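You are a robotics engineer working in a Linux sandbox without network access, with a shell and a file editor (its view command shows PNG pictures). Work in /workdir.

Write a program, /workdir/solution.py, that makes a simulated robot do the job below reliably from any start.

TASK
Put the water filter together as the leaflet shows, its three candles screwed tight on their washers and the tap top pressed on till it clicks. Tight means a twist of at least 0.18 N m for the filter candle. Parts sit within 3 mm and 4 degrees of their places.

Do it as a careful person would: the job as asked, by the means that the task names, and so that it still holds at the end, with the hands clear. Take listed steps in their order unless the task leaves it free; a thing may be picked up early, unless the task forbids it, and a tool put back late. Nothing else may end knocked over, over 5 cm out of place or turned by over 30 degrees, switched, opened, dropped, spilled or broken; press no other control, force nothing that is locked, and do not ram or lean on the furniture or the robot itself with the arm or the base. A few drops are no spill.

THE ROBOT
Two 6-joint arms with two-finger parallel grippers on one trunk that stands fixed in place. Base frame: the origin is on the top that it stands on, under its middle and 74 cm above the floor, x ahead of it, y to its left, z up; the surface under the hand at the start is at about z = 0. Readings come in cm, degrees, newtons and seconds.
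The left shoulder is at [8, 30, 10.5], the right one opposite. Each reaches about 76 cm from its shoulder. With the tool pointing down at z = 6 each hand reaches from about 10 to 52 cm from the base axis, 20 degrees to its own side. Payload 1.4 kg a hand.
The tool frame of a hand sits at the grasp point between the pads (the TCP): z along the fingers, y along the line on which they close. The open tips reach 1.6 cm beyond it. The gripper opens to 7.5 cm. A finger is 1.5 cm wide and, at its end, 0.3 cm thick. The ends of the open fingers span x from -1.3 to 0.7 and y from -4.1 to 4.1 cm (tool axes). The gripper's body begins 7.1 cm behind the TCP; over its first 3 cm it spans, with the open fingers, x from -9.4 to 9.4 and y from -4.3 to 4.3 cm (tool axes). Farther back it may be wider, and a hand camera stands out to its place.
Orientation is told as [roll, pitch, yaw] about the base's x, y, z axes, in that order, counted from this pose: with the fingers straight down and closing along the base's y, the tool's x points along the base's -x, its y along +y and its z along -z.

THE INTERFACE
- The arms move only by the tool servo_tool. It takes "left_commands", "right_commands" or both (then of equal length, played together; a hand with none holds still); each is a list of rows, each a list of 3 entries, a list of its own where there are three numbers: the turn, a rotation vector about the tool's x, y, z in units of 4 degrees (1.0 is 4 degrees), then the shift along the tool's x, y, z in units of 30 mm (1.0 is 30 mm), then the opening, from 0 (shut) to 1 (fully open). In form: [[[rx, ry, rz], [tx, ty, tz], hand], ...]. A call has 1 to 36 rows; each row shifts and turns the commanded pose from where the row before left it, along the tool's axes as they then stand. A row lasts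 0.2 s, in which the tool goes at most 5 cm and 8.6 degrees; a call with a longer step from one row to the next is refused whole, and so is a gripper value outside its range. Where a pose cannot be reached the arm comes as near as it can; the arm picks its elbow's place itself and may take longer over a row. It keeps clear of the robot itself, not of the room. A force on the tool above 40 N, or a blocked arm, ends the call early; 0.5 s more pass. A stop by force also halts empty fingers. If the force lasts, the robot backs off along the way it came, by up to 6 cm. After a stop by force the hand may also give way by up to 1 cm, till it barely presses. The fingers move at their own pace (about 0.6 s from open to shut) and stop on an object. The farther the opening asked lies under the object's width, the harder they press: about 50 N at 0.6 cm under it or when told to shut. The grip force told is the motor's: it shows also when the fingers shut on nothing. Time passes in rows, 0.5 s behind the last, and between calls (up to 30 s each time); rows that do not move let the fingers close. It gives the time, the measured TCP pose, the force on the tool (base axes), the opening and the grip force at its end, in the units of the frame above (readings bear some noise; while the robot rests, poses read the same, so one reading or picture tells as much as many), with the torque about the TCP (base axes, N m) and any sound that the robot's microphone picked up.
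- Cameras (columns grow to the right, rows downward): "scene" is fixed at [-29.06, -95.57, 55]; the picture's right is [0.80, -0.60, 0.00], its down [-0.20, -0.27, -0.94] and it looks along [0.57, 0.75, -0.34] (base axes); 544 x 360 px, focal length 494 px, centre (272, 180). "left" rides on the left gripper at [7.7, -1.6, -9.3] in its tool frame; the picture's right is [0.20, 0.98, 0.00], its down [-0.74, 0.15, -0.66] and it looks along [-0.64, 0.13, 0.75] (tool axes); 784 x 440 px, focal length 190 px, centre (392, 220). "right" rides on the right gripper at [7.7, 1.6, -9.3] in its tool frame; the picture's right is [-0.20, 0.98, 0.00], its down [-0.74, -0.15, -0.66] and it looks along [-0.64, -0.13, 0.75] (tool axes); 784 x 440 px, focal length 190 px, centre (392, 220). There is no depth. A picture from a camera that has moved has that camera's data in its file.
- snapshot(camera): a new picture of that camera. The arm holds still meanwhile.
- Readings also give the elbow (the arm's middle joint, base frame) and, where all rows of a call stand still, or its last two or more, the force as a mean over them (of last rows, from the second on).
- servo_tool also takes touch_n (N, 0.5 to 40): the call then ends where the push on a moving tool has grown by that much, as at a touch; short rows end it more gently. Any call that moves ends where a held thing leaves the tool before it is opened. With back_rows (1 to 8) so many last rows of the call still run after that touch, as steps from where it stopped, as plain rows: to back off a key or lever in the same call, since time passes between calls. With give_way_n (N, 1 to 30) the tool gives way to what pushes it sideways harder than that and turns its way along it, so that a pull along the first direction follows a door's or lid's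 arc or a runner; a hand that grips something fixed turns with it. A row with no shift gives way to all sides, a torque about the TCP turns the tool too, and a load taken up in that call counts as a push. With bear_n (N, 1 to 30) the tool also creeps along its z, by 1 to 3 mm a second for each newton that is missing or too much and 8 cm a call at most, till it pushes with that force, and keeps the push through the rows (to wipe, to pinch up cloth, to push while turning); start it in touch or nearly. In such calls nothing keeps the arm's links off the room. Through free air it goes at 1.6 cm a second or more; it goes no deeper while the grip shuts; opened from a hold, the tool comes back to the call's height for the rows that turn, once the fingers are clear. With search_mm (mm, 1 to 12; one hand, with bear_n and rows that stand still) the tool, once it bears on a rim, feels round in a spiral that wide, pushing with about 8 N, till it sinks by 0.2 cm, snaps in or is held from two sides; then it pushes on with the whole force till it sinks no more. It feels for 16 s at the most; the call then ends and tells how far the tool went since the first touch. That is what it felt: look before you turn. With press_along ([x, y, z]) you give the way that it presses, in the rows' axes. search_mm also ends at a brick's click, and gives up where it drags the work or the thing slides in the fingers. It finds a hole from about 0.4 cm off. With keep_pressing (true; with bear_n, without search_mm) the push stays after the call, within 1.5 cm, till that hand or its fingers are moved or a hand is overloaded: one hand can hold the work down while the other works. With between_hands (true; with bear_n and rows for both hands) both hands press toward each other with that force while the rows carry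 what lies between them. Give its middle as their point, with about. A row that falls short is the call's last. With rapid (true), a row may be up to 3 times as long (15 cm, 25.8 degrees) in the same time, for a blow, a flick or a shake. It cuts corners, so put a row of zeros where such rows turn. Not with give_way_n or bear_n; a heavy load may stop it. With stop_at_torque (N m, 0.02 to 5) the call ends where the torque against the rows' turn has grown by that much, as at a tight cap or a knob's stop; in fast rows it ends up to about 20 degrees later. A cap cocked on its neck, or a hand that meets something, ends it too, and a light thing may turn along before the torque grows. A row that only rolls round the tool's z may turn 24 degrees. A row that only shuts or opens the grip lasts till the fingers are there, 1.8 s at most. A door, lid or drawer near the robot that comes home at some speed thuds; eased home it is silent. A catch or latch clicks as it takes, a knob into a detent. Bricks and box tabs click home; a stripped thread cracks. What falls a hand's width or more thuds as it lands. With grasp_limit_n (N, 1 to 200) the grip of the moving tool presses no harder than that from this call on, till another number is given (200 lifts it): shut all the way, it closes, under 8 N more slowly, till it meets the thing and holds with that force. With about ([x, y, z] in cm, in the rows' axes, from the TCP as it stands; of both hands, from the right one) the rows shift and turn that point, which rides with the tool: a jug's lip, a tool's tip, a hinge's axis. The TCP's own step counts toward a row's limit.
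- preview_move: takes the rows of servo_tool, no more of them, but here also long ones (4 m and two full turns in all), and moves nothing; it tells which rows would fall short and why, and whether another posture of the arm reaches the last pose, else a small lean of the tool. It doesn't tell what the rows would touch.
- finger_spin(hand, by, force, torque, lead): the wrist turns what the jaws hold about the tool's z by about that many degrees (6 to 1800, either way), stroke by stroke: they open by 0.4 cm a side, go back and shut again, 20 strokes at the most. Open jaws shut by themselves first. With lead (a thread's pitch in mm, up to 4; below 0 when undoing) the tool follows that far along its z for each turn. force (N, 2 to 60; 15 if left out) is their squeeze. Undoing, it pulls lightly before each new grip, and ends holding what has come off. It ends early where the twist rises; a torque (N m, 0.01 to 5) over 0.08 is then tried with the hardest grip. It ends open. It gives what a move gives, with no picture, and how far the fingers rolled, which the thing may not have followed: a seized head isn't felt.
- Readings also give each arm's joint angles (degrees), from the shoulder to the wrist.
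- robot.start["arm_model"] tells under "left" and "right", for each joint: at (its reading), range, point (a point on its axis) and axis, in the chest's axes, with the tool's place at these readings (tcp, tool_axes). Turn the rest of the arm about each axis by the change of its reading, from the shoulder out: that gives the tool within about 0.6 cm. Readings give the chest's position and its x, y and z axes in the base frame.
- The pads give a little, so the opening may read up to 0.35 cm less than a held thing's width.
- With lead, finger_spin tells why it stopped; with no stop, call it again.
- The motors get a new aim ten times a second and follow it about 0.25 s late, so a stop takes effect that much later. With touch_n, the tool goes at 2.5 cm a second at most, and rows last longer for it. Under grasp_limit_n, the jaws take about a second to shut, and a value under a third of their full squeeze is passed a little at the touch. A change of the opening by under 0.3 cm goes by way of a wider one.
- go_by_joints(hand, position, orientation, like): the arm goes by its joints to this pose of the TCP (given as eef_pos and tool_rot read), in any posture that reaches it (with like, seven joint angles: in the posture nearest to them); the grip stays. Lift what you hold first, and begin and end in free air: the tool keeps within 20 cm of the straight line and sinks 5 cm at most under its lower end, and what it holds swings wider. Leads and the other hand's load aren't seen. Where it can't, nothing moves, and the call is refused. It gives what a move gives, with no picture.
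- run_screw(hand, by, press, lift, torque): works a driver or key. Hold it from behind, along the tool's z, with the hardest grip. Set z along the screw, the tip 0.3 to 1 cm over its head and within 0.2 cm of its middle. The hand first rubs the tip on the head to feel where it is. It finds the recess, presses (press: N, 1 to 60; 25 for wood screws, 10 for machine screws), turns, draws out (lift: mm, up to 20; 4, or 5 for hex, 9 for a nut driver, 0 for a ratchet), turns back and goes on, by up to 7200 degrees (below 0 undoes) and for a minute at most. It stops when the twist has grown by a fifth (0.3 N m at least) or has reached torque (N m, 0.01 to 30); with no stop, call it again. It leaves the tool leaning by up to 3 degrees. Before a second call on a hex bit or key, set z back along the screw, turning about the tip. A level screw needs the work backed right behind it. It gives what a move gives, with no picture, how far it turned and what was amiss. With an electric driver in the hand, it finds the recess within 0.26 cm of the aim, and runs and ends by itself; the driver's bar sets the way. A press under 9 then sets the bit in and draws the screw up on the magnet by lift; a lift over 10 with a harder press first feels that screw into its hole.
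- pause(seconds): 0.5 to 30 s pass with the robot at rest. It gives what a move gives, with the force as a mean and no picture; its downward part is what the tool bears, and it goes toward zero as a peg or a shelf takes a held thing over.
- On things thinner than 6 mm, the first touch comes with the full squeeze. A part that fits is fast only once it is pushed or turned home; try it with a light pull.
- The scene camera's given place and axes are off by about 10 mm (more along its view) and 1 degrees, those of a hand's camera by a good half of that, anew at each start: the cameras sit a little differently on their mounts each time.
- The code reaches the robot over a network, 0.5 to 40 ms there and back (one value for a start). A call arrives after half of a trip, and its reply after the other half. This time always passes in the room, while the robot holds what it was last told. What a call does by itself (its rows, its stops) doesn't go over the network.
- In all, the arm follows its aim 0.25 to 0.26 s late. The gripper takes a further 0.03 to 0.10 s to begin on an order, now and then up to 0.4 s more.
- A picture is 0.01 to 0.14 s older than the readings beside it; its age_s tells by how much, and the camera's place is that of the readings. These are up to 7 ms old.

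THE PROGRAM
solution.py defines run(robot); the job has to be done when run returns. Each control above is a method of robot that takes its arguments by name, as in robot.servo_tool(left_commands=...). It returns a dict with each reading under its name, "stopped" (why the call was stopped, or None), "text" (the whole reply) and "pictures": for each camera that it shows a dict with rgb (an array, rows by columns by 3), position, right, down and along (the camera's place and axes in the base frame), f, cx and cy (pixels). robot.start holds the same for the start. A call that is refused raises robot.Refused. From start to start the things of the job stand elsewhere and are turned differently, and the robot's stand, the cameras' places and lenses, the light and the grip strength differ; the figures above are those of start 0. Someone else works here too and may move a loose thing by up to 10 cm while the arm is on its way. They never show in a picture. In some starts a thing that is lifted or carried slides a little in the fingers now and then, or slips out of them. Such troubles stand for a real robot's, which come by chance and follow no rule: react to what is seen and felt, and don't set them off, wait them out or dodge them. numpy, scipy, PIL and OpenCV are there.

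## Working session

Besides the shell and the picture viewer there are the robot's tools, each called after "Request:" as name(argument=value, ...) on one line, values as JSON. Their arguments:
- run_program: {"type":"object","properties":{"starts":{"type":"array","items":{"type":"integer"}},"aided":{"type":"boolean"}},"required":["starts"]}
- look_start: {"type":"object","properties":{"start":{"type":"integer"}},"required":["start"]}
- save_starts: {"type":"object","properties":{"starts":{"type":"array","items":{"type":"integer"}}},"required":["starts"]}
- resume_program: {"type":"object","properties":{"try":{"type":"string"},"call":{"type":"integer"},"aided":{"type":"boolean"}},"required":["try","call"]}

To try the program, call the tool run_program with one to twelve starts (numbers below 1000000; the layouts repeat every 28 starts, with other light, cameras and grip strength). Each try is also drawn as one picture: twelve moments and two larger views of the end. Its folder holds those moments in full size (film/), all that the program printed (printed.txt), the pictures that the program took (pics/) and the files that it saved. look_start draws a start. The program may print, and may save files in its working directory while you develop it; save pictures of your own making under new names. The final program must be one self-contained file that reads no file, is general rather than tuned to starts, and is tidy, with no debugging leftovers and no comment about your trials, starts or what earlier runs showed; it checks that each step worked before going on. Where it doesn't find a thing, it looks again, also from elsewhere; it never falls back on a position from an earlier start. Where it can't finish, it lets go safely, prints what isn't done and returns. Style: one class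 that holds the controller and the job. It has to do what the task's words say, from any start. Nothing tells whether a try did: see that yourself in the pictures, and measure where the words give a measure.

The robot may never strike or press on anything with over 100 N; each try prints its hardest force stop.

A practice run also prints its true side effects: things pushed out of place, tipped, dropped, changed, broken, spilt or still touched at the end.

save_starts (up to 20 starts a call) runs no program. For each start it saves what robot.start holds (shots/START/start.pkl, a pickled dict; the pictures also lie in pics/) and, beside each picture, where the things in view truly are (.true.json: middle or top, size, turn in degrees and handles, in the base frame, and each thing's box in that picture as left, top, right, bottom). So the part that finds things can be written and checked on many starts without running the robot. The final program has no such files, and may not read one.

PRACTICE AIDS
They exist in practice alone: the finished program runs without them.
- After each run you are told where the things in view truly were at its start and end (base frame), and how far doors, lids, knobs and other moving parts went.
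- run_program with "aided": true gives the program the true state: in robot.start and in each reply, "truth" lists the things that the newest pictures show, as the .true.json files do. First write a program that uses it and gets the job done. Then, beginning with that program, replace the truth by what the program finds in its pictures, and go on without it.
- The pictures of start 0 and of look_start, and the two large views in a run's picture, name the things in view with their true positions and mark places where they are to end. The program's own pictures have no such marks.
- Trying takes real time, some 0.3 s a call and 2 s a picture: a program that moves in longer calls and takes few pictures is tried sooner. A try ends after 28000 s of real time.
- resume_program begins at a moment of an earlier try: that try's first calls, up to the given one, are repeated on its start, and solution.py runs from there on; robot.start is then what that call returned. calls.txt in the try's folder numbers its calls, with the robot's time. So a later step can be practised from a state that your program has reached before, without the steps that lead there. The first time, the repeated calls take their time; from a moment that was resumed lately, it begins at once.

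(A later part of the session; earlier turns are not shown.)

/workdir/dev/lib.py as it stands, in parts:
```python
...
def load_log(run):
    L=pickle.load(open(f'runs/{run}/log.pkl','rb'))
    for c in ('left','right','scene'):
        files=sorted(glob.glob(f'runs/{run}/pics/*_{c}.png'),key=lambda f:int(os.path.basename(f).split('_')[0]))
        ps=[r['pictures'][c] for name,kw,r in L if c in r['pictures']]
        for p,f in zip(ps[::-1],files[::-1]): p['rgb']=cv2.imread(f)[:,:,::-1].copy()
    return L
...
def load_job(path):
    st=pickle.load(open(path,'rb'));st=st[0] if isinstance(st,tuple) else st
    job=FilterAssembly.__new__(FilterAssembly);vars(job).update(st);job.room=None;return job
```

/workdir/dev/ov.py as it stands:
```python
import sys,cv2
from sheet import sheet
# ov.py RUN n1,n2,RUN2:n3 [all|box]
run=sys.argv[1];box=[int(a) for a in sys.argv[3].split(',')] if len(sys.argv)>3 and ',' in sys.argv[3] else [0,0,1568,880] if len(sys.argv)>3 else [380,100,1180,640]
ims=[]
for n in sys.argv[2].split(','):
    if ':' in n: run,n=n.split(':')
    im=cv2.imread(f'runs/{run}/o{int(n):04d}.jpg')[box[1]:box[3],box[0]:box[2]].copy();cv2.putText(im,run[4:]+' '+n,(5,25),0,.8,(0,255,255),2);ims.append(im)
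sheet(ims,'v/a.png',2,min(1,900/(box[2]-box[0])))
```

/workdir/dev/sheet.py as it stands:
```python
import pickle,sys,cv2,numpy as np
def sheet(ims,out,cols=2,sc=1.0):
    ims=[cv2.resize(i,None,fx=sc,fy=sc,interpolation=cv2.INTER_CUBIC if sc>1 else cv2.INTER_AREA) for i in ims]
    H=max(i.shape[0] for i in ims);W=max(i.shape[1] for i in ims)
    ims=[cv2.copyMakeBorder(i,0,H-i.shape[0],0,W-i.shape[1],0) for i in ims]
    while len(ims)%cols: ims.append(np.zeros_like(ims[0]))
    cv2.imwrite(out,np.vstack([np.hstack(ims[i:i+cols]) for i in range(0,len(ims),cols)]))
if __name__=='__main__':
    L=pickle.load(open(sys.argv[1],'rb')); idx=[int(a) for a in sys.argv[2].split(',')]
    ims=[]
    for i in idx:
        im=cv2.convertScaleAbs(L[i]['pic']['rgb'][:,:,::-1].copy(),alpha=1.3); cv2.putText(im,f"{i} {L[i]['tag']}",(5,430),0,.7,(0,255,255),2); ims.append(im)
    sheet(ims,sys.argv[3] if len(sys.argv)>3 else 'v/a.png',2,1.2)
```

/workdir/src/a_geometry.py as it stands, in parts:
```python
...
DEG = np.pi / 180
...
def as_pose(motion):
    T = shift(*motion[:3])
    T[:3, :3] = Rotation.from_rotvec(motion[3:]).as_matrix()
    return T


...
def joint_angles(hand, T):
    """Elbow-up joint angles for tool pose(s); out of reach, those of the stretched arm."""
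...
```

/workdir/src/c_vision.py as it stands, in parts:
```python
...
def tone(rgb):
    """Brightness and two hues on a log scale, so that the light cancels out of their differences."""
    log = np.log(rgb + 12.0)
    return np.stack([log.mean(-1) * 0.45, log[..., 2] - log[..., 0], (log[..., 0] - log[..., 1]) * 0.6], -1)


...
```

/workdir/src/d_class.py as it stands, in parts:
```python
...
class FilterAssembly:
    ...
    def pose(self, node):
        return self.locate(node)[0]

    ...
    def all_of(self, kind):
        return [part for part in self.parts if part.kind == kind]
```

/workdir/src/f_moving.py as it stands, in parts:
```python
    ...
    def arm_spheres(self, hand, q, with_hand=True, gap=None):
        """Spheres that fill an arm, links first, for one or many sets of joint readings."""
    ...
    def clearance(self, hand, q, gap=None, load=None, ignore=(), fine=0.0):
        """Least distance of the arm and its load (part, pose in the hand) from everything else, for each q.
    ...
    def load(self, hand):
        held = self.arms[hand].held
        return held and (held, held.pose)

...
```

```bash
cd /workdir && grep -E "^(29[7-9]|30[0-9]|31[0-3]) " runs/027_start14/notes.txt | cut -c1-330; echo; sed -n 1,60p runs/027_start18/notes.txt | cut -c1-250 | grep -E "^(1[6-9]|2[0-5]) "; python3 dev/ov.py 027_start14 299,027_start14:301,027_start14:307,027_start18:22
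```

```text
297 look right deck n100 sh0.96 col1.00 sur2 m28:0.98 ok; washer n17 sh1.00 col1.00 sur1 ok
297 seated washer est [ 0.07  0.15 -0.07] [ 0.9 -0.3  0. ] sig [0.06 0.17 0.08] true [-0.02  0.03 -0.  ] 0 0 F [2.1, 2.2, 1.5]
297 STEP candle t 452.9 cpu 37
297 plan candle [ 7.3 15.7 -0. ] right 1.69 tilt 48 yaw -250 
299 look right candle n40 sh0.51 col0.93 sur0 BAD
301 look right candle n67 sh0.42 col0.98 sur0 BAD
301 SETBACK the candle is not where it was ['place', 'fetch', 'pick', 'come_near', 'confirm']
303 look right candle n55 sh0.47 col0.97 sur1 BAD
305 look right 
305 plan candle [ 7.3 15.7  0. ] right 1.69 tilt 48 yaw -250 
307 look right candle n67 sh0.42 col0.97 sur2 BAD
307 SETBACK the candle is not where it was ['place', 'fetch', 'pick', 'come_near', 'confirm']
309 look right candle n53 sh0.47 col0.96 sur1 BAD
311 look right 
311 plan candle [ 7.3 15.7  0. ] right 1.69 tilt 48 yaw -250 
313 look right candle n65 sh0.43 col0.96 sur0 BAD
313 SETBACK the candle is not where it was ['place', 'fetch', 'pick', 'come_near', 'confirm']

16 look right 
18 look right 
20 look left cap n30 sh0.85 col0.47 sur5 BAD
20 STEP seal t 50.5 cpu 7
20 plan seal [54. 22.  0.] left 1.37 tilt 45 yaw -60 
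22 TIPPED {'name': 'tap seal', 'centre': [58.6, 20.3, 0.7], 'size': [1.3, 1.3, 2.5], 'yaw': 58.0, 'tilt': 90, 'foot_top_z': [-0.3, 1.6]}
22 MOVED tap seal [53.1, 23.3, 1.3] [58.6, 20.3, 0.7] 55.0 58.0 90 ([53.21, 23.55, 5.79], [21.31, -42.86, 35.31])
23 look left cap n21 sh0.83 col0.00 sur0 BAD; lid n22 sh0.80 col0.00 sur1 BAD; seal n26 sh0.00 col0.00 sur0 BAD
23 SETBACK the seal is not where it was ['place', 'fetch', 'pick', 'come_near', 'confirm']
24 TIPPED {'name': 'tap seal', 'centre': [59.8, 19.7, 0.7], 'size': [1.3, 1.3, 2.5], 'yaw': 58.0, 'tilt': 90, 'foot_top_z': [-0.3, 1.6]}
24 MOVED tap seal [58.6, 20.3, 0.7] [59.8, 19.7, 0.7] 58.0 58.0 90 ([52.99, 23.58, 9.14], [21.31, -42.85, 35.31])
25 look left cap n31 sh0.88 col0.29 sur2 BAD; lid n49 sh0.59 col0.34 sur2 BAD; seal n21 sh1.00 col0.96 sur0 ok
25 plan seal [59.4 19.1  0.7] left -0.8 tilt 36 yaw -180 [ WARN:0@0.028] global loadsave.cpp:275 findDecoder imread_('runs/027_start18/o0022.jpg'): can't open/read file: check file path/integrity
Traceback (most recent call last):
  File "/workdir/dev/ov.py", line 8, in <module>
    im=cv2.imread(f'runs/{run}/o{int(n):04d}.jpg')[box[1]:box[3],box[0]:box[2]].copy();cv2.putText(im,run[4:]+' '+n,(5,25),0,.8,(0,255,255),2);ims.append(im)
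       ~~~~~~~~~~~~~~~~~~~~~~~~~~~~~~~~~~~~~~~~~~~^^^^^^^^^^^^^^^^^^^^^^^^^^^^^
TypeError: 'NoneType' object is not subscriptable
```

View /workdir/v/a.png

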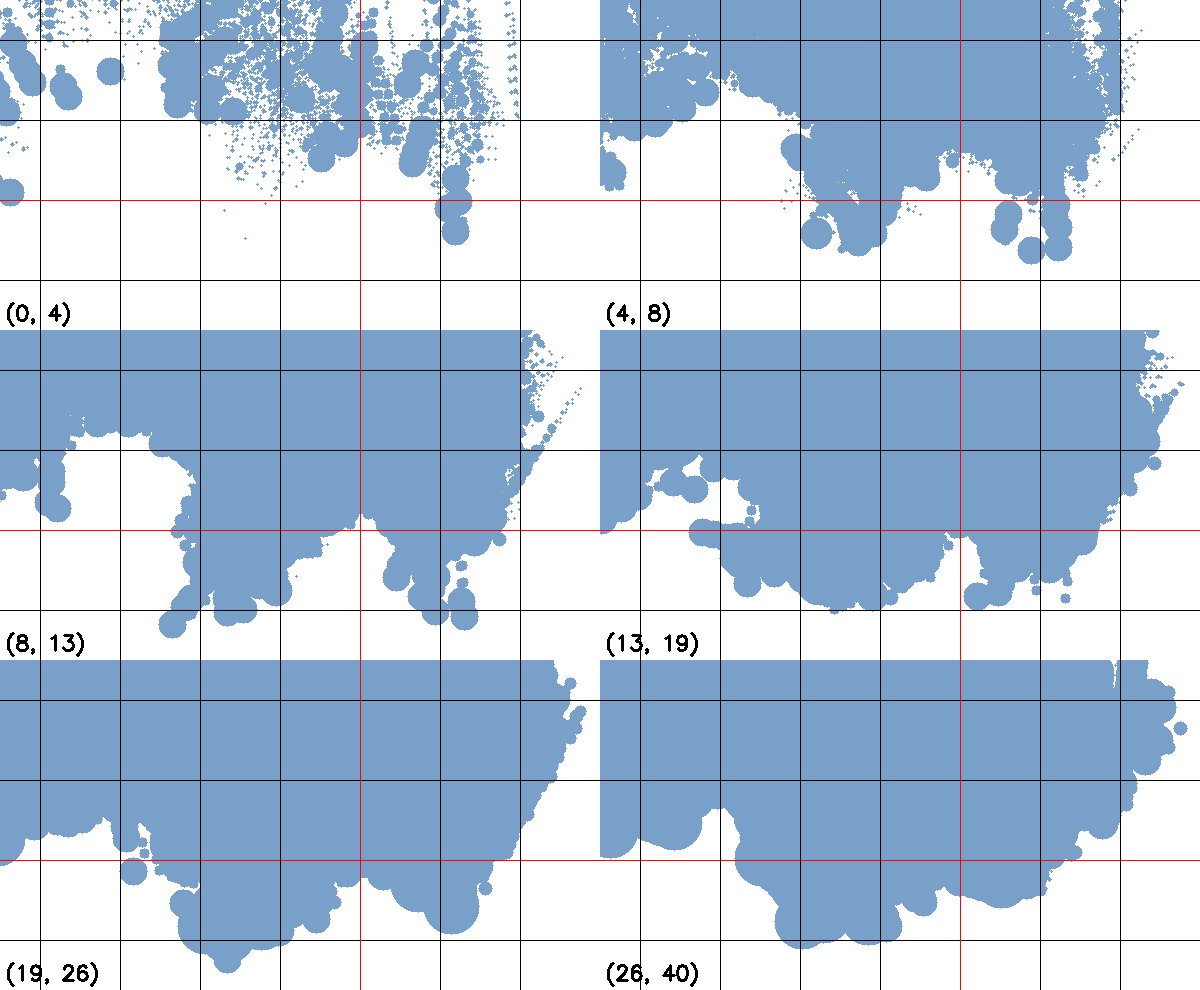

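```bash
cd /workdir && cat dev/ov.py; python3 dev/ov.py 027_start14 299,027_start14:301,027_start18:23,027_start18:25 400,100,1200,700
```

```text
import sys,cv2
from sheet import sheet
# ov.py RUN n1,n2,RUN2:n3 [all|box]
run=sys.argv[1];box=[int(a) for a in sys.argv[3].split(',')] if len(sys.argv)>3 and ',' in sys.argv[3] else [0,0,1568,880] if len(sys.argv)>3 else [380,100,1180,640]
ims=[]
for n in sys.argv[2].split(','):
    if ':' in n: run,n=n.split(':')
    im=cv2.imread(f'runs/{run}/o{int(n):04d}.jpg')[box[1]:box[3],box[0]:box[2]].copy();cv2.putText(im,run[4:]+' '+n,(5,25),0,.8,(0,255,255),2);ims.append(im)
sheet(ims,'v/a.png',2,min(1,900/(box[2]-box[0])))
```

View /workdir/v/a.png

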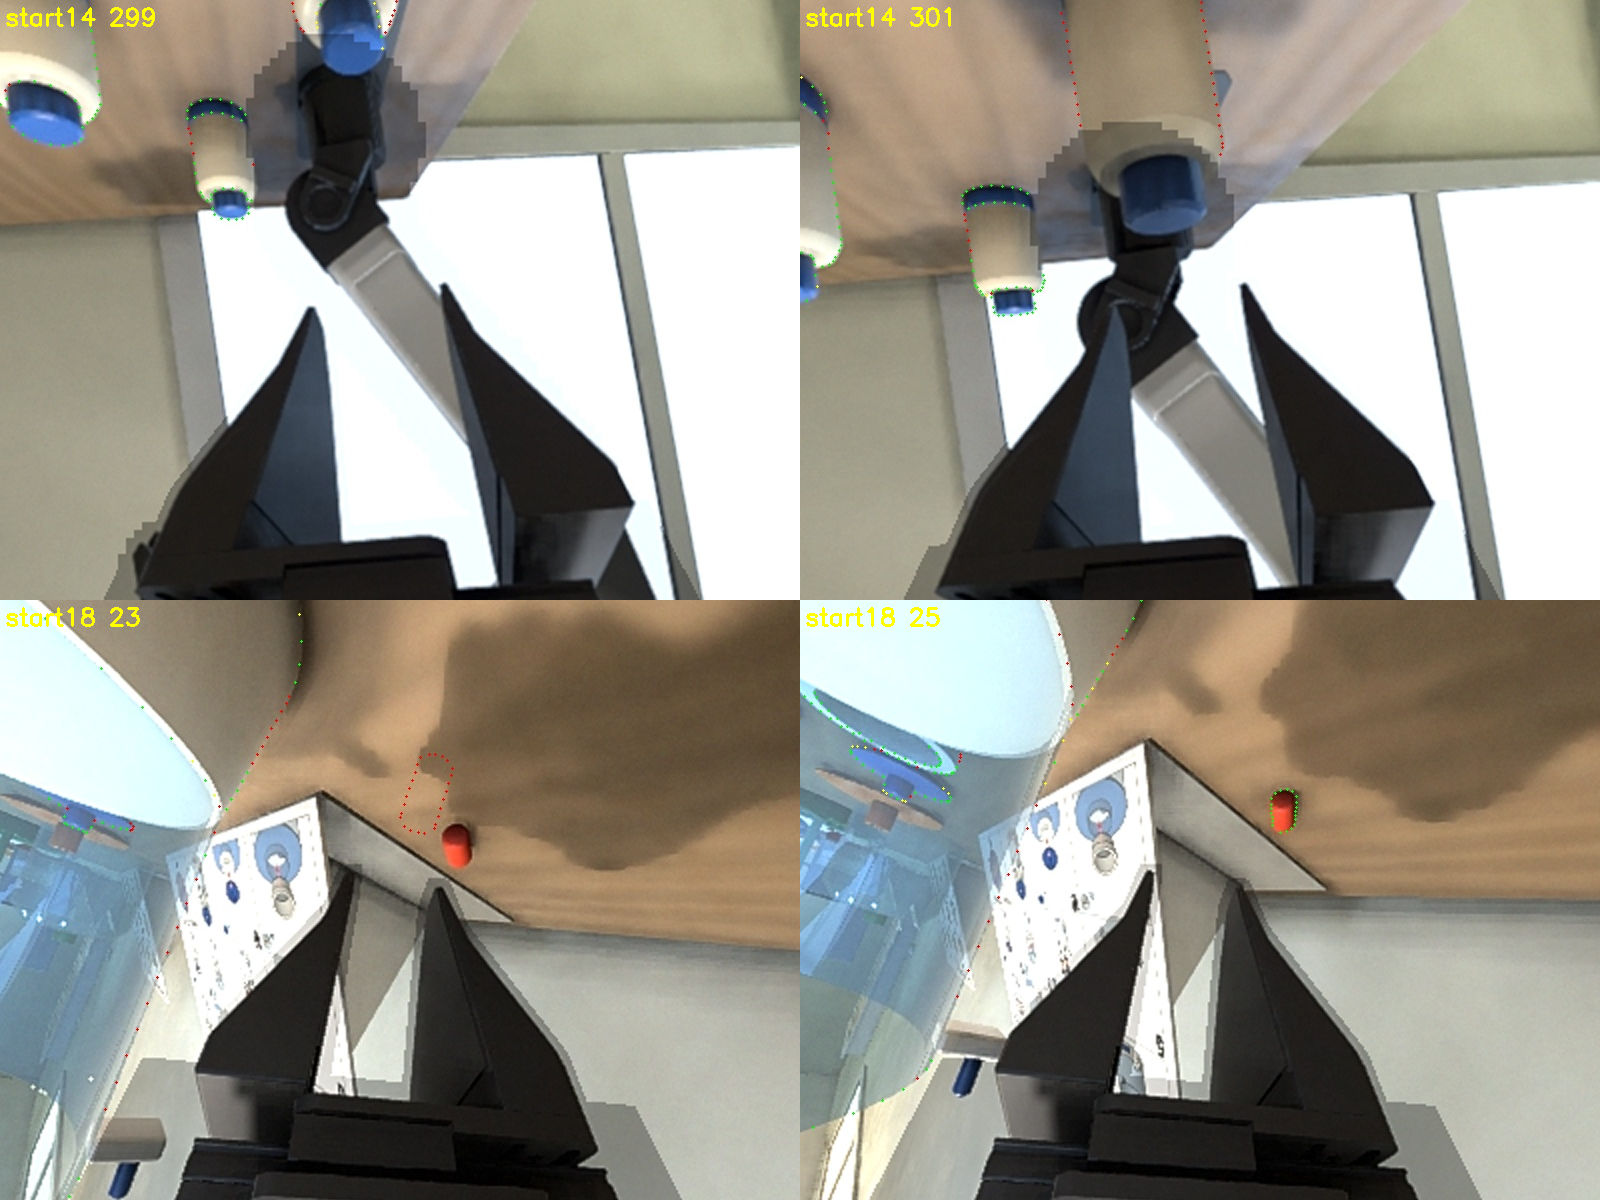

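```bash
cd /workdir && cat > dev/t22.py <<'EOF'
from lib import *
run='027_start18';L=pickle.load(open(f'runs/{run}/log.pkl','rb'))
job=load_job(f'runs/{run}/ck_0.pkl');seal=job.all_of('seal')[0];print(job.pose(seal)[:3,3],np.sqrt(np.diag(job.covariance)[seal.at:seal.at+3]))
for n in (19,21,22):
    name,kw,r=L[n];print(n,name,[ (k,len(v)) for k,v in kw.items() if 'commands' in k],r['left_eef_pos'],r['left_tool_rot'],r['time_s'],r.get('heard'))
T=job.arms['left'].aim
for row in L[22][1]['left_commands']:
    T=T@as_pose(np.r_[np.array(row[1])*3,np.array(row[0])*4*DEG]);q=joint_angles('left',T)
    S=job.arm_spheres('left',q,True,7.5);S2=job.arm_spheres('left',q,True,2.9);P=job.pose(seal)[:3,3]
    d=lambda S:(np.hypot(np.maximum(norm(S[:,:2]-P[:2],axis=1)-.65,0),np.maximum(S[:,2]-2.5,0))-S[:,3]).min()
    print(T[:3,3].round(1),round(d(S),1),round(d(S2),1),round(job.clearance('left',q[None],2.9)[0],1))
print([t for t in L[22][2]['truth'] if 'seal' in t['name'] and 'tap' in t['name']])
EOF
python3 dev/t22.py; grep -h MOVED runs/02[1-7]*/notes.txt | cut -c1-200 | head -40
```

```text
[54.   22.03  0.  ] [0.34 0.49 0.03]
19 servo_tool [('left_commands', 29)] [55.22, 31.22, 13.5] [-0.1, -34.0, -40.3] 50.5 None
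21 servo_tool [('right_commands', 31)] [55.2, 31.12, 13.5] [-0.1, -34.0, -40.3] 57.8 None
22 servo_tool [('left_commands', 10)] [53.21, 23.55, 5.79] [-14.2, -41.7, -50.6] 60.5 None
[54.8 30.3 13.3] 10.5 11.1 4.0
[53.9 29.1 13.5] 10.7 10.8 4.0
[53.4 28.4 13.6] 10.9 10.8 4.0
[53.5 28.2 13.2] 10.4 10.3 4.0
[53.5 27.5 12. ] 9.3 9.0 4.0
[53.6 26.5 10.4] 7.7 7.2 3.3
[53.5 25.4  8.6] 6.0 5.3 2.3
[53.4 24.4  7. ] 4.6 3.5 2.1
[53.3 23.7  5.9] 3.5 2.2 2.1
[53.2 23.5  5.5] 3.2 1.8 1.8
[{'name': 'tap seal', 'centre': [58.6, 20.3, 0.7], 'size': [1.3, 1.3, 2.5], 'yaw': 58.0, 'tilt': 90, 'foot_top_z': [-0.3, 1.6]}]
60 MOVED tap seal [54.4, -3.1, 1.3] [53.0, -4.5, 0.7] 32.0 100.0 90 ([25.28, 35.21, 35.32], [56.11, -2.97, 1.56])
43 MOVED tap top [17.8, -16.5, 1.6] [15.2, -10.2, 1.6] 34.0 30.0 0 ([17.24, -16.89, 8.32], [21.34, -42.83, 35.39])
45 MOVED tap top [15.2, -10.2, 1.6] [14.7, -8.9, 1.6] 30.0 30.0 0 ([16.73, -14.1, 10.46], [21.34, -42.83, 35.39])
59 MOVED upper tank [53.0, 24.7, 5.6] [62.2, 24.7, 5.6] -5.0 -6.0 0 ([54.42, 11.11, 16.27], [21.3, -42.82, 35.63])
5 MOVED water filter base [39.7, 5.0, 8.8] [35.2, 0.7, 8.8] -90.0 -90.0 0 ([12.56, 5.33, 25.21], [39.83, -29.72, 23.96])
20 MOVED water filter base [39.7, 0.0, 8.8] [45.7, 5.6, 8.8] -90.0 -91.0 0 ([25.38, 35.09, 35.26], [52.8, -11.06, 12.84])
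5 MOVED water filter base [41.8, 4.8, 8.8] [46.4, 10.2, 8.8] -94.0 -95.0 0 ([12.85, 6.6, 24.47], [39.92, -29.74, 23.32])
30 MOVED tap seal [52.6, 22.5, 0.7] [52.4, 19.5, 0.7] -94.0 86.0 90 ([52.05, 41.46, 18.99], [21.25, -42.79, 35.34])
17 MOVED upper tank [54.5, 30.3, 5.6] [59.0, 22.3, 5.6] 27.0 28.0 0 ([55.07, 14.97, 14.76], [15.53, 0.3, 14.12])
22 MOVED tap seal [53.1, 23.3, 1.3] [58.6, 20.3, 0.7] 55.0 58.0 90 ([53.21, 23.55, 5.79], [21.31, -42.86, 35.31])
24 MOVED tap seal [58.6, 20.3, 0.7] [59.8, 19.7, 0.7] 58.0 58.0 90 ([52.99, 23.58, 9.14], [21.31, -42.85, 35.31])
95 MOVED tap top [16.6, -2.3, 1.6] [18.7, -8.3, 1.6] 159.0 158.0 0 ([16.82, -1.12, 6.31], [21.2, -42.81, 35.69])
133 MOVED tap top [19.2, -13.0, 1.7] [17.7, -13.3, 1.5] -157.0 -151.0 90 ([20.39, -11.4, 2.53], [21.46, -42.82, 35.44])
```

```bash
cd /workdir && grep -E "^(3[1-9]|[4-8][0-9]|90) " runs/027_start21/notes.txt | cut -c1-170 | awk 'NR<=16 || NR>40' | head -44; cat dev/zoom.py; ls runs/027_start21/pics | head -40 | tr '\n' ' '
```

```text
31 TIPPED {'name': 'tap seal', 'centre': [22.2, 1.3, 0.7], 'size': [1.3, 1.3, 2.5], 'yaw': -172.0, 'tilt': 90, 'foot_top_z': [-0.1, 1.4]}
31 DROP seal [22.5 -0.4  6.9] [([22.2, 1.3, 0.7], 90)]
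32 SETBACK the seal has slipped out of the fingers ['place', 'hover', 'come_near', 'go', 'play', 'play']
35 look left seal n22 sh1.00 col0.99 sur0 ok
35 plan seal [22.1  2.7  0.6] right 0.48 tilt 48 yaw -180 
38 look right tank n46 sh0.16 col0.29 sur1 BAD; candle n55 sh0.51 col0.87 sur1 BAD
40 look right deck n20 sh0.42 col1.00 sur0 BAD; tank n38 sh0.38 col0.01 sur9 BAD; base n163 sh0.46 col0.76 sur1 m7:0.25 BAD; tap top n42 sh0.83 col0.90 sur1 ok; washer n3
42 look right deck n33 sh0.59 col1.00 sur1 BAD; tank n31 sh0.23 col0.17 sur0 BAD; base n110 sh0.57 col0.84 sur3 m15:0.72 BAD; tap top n28 sh0.38 col0.85 sur0 BAD; washer 
46 shut 1.17 55.0 [-0.9, -1.6, 2.6] tip -0.49 [([22.4, 1.4, 0.8], 90)]
48 look right tank n42 sh0.18 col0.02 sur5 BAD; base n155 sh0.49 col0.73 sur3 m7:0.83 BAD; tap top n49 sh0.80 col0.85 sur2 ok; washer n25 sh0.96 col0.92 sur1 ok
49 TIPPED {'name': 'tap seal', 'centre': [21.9, 10.4, 11.5], 'size': [1.3, 1.3, 2.5], 'yaw': -92.0, 'tilt': 179, 'foot_top_z': [10.2, 12.7]}
50 look right 
51 TIPPED {'name': 'tap seal', 'centre': [21.8, 10.7, 10.2], 'size': [1.3, 1.3, 2.5], 'yaw': -92.0, 'tilt': 179, 'foot_top_z': [8.9, 11.4]}
52 look right 
52 hover seal est [0.07 0.07 1.94] [ 0.3  0.1 -0.1] sig [0.1  0.1  0.08] true [-0.06  0.12  2.1 ] 179 0 F [0.1, 0.2, 0.9]
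53 lower seal est [0.02 0.11 1.17] [ 0.6 -0.3  0. ] sig [0.1 0.1 0.1] true [-0.17  0.21  1.4 ] 180 0 F [-1.5, 1.3, 3.2] 0.48 0
78 MISHAP base None n179 sh0.72 col0.99 sur25 m30:0.33 BAD -> n179 sh0.75 col0.99 sur12 m29:0.47 ok [ 0.44 -0.06  0.27] [ 0.2  0.2 -0.9]
78 look right 
80 look right 
82 look right 
82 hover seal est [0.06 0.01 2.06] [ 0.6  0.9 -0.1] sig [0.1  0.1  0.08] true [0.13 0.04 2.2 ] 180 0 F [-0.2, 0.3, 0.3]
83 lower seal est [ 0.17 -0.06  1.12] [ 0.6 -0.6  0.1] sig [0.1  0.11 0.09] true [ 0.14 -0.06  1.3 ] 178 0 F [-0.1, 0.9, 1.5] 0.48 0
84 lower seal est [0.05 0.02 1.09] [ 0.5 -0.7  0.4] sig [0.1  0.11 0.1 ] true [0.13 0.04 1.3 ] 178 0 F [-2.1, 0.5, 2.4] 0.48 0.3
85 lower seal est [ 0.11 -0.01  0.36] [-0.2 -0.3  0.1] sig [0.11 0.11 0.1 ] true [0.03 0.04 0.5 ] 178 0 F [-0.7, 0.8, -0.9] 0.48 0.5
86 lower seal est [0.15 0.02 0.2 ] [ 0.1 -0.7  0.1] sig [0.11 0.11 0.1 ] true [0.03 0.04 0.4 ] 178 0 F [-1.1, 0.4, 2.4] -0.35 0
90 look right seal n25 sh1.00 col0.71 sur1 ok
90 seated seal est [-0.09 -0.   -0.07] [ 0.5  1.1 -0. ] sig [0.05 0.06 0.23] true [0.03 0.04 0.  ] 180 0 F [-0.3, -1.2, -0.8]
90 STEP tap top t 194.2 cpu 19
90 plan tap top [16.6 -2.2 -0. ] left 1.76 tilt 36 yaw -70 
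import pickle,sys,cv2,numpy as np
from sheet import sheet
def zoom(pic,P,half,N=440,gain=1.4,grid=True):
    c=np.array(pic['position']);a=np.array(P,float)-c;D=np.linalg.norm(a);a/=D
    r=np.cross(a,[0,0,1.]);r/=np.linalg.norm(r);d=np.cross(a,r)
    u,v=np.meshgrid(np.linspace(-half,half,N),np.linspace(-half,half,N))
    Q=a*D+u[...,None]*r+v[...,None]*d
    z=Q@pic['along'];X=Q@pic['right']/z*pic['f']+pic['cx']-.5;Y=Q@pic['down']/z*pic['f']+pic['cy']-.5
    im=cv2.convertScaleAbs(cv2.remap(pic['rgb'][:,:,::-1].copy(),X.astype('f4'),Y.astype('f4'),cv2.INTER_CUBIC),alpha=gain)
    cv2.drawMarker(im,(N//2,N//2),(0,255,0),0,8,1)
    cv2.putText(im,f'D{D:.1f} el{-np.degrees(np.arcsin(a[2])):.0f} {N/2/half:.0f}px/cm',(3,14),0,.5,(0,255,255),1)
    return im
if __name__=='__main__':
    L=pickle.load(open('runs/005_start0/log.pkl','rb'))
    tap=[29.3,5,6]
    J=[(20,tap,5),(28,tap,5),(32,tap,5),(31,tap,5),(13,tap,5),(10,tap,5),(34,[37,13,16.5],4),(34,[50.5,5,16.5],4),(2,[33.4,37.1,2],6),(1,[33.4,37.1,2],6),(28,[21,-4,1.6],4),(32,[21,8.3,4.2],6)]
    sheet([zoom(L[i]['pic'],P,h) for i,P,h in J],'v/a.png',4)
    print([(t['name'],t['centre'],t['size']) for t in L[11]['truth'] if 'tap' in t['name']])
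000_left.json 000_left.png 000_right.json 000_right.png 000_scene.json 000_scene.png 002_left.json 002_left.png 005_right.json 005_right.png 008_left.json 008_left.png 011_right.json 011_right.png 014_left.json 014_left.png 016_right.json 016_right.png 019_left.json 019_left.png 021_right.json 021_right.png 028_left.json 028_left.png 030_left.json 030_left.png 033_left.json 033_left.png 037_left.json 037_left.png 044_left.json 044_left.png 049_right.json 049_right.png 051_right.json 051_right.png 053_right.json 053_right.png 060_right.json 060_right.png 
```

```bash
cd /workdir && cat > dev/t23.py <<'EOF'
from lib import *
ims=[]
for run,ns in [('027_start21',[19,21,23,27,40,42,48,50]),('027_start14',[21,23,27,44]),('027_start18',[25,27,29,31])]:
    L=load_log(run)
    for n in range(len(L)):
        if n in ns or (n-1 in ns and not L[n-1][2]['pictures']):
            for c,p in L[n][2]['pictures'].items():
                t=tone(p['rgb'].astype('f4'));m=((t[...,2]>.35)&(t[...,1]+1.9*t[...,2]>-.15)).astype('u1')
                k,lab,st,cen=cv2.connectedComponentsWithStats(m[40:300,250:540])
                if k<2: continue
                i=1+st[1:,4].argmax();x,y=cen[i]+[250,40]
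                im=cv2.getRectSubPix(p['rgb'][:,:,::-1].copy(),(60,60),(x,y));im=cv2.resize(im,None,fx=6,fy=6,interpolation=cv2.INTER_CUBIC)
                cv2.putText(im,f'{run[-2:]} {n}',(3,20),0,.7,(0,255,255),2);ims.append(im)
sheet(ims,'v/a.png',4,1)
EOF
python3 dev/t23.py
```

```text
(no output)
```

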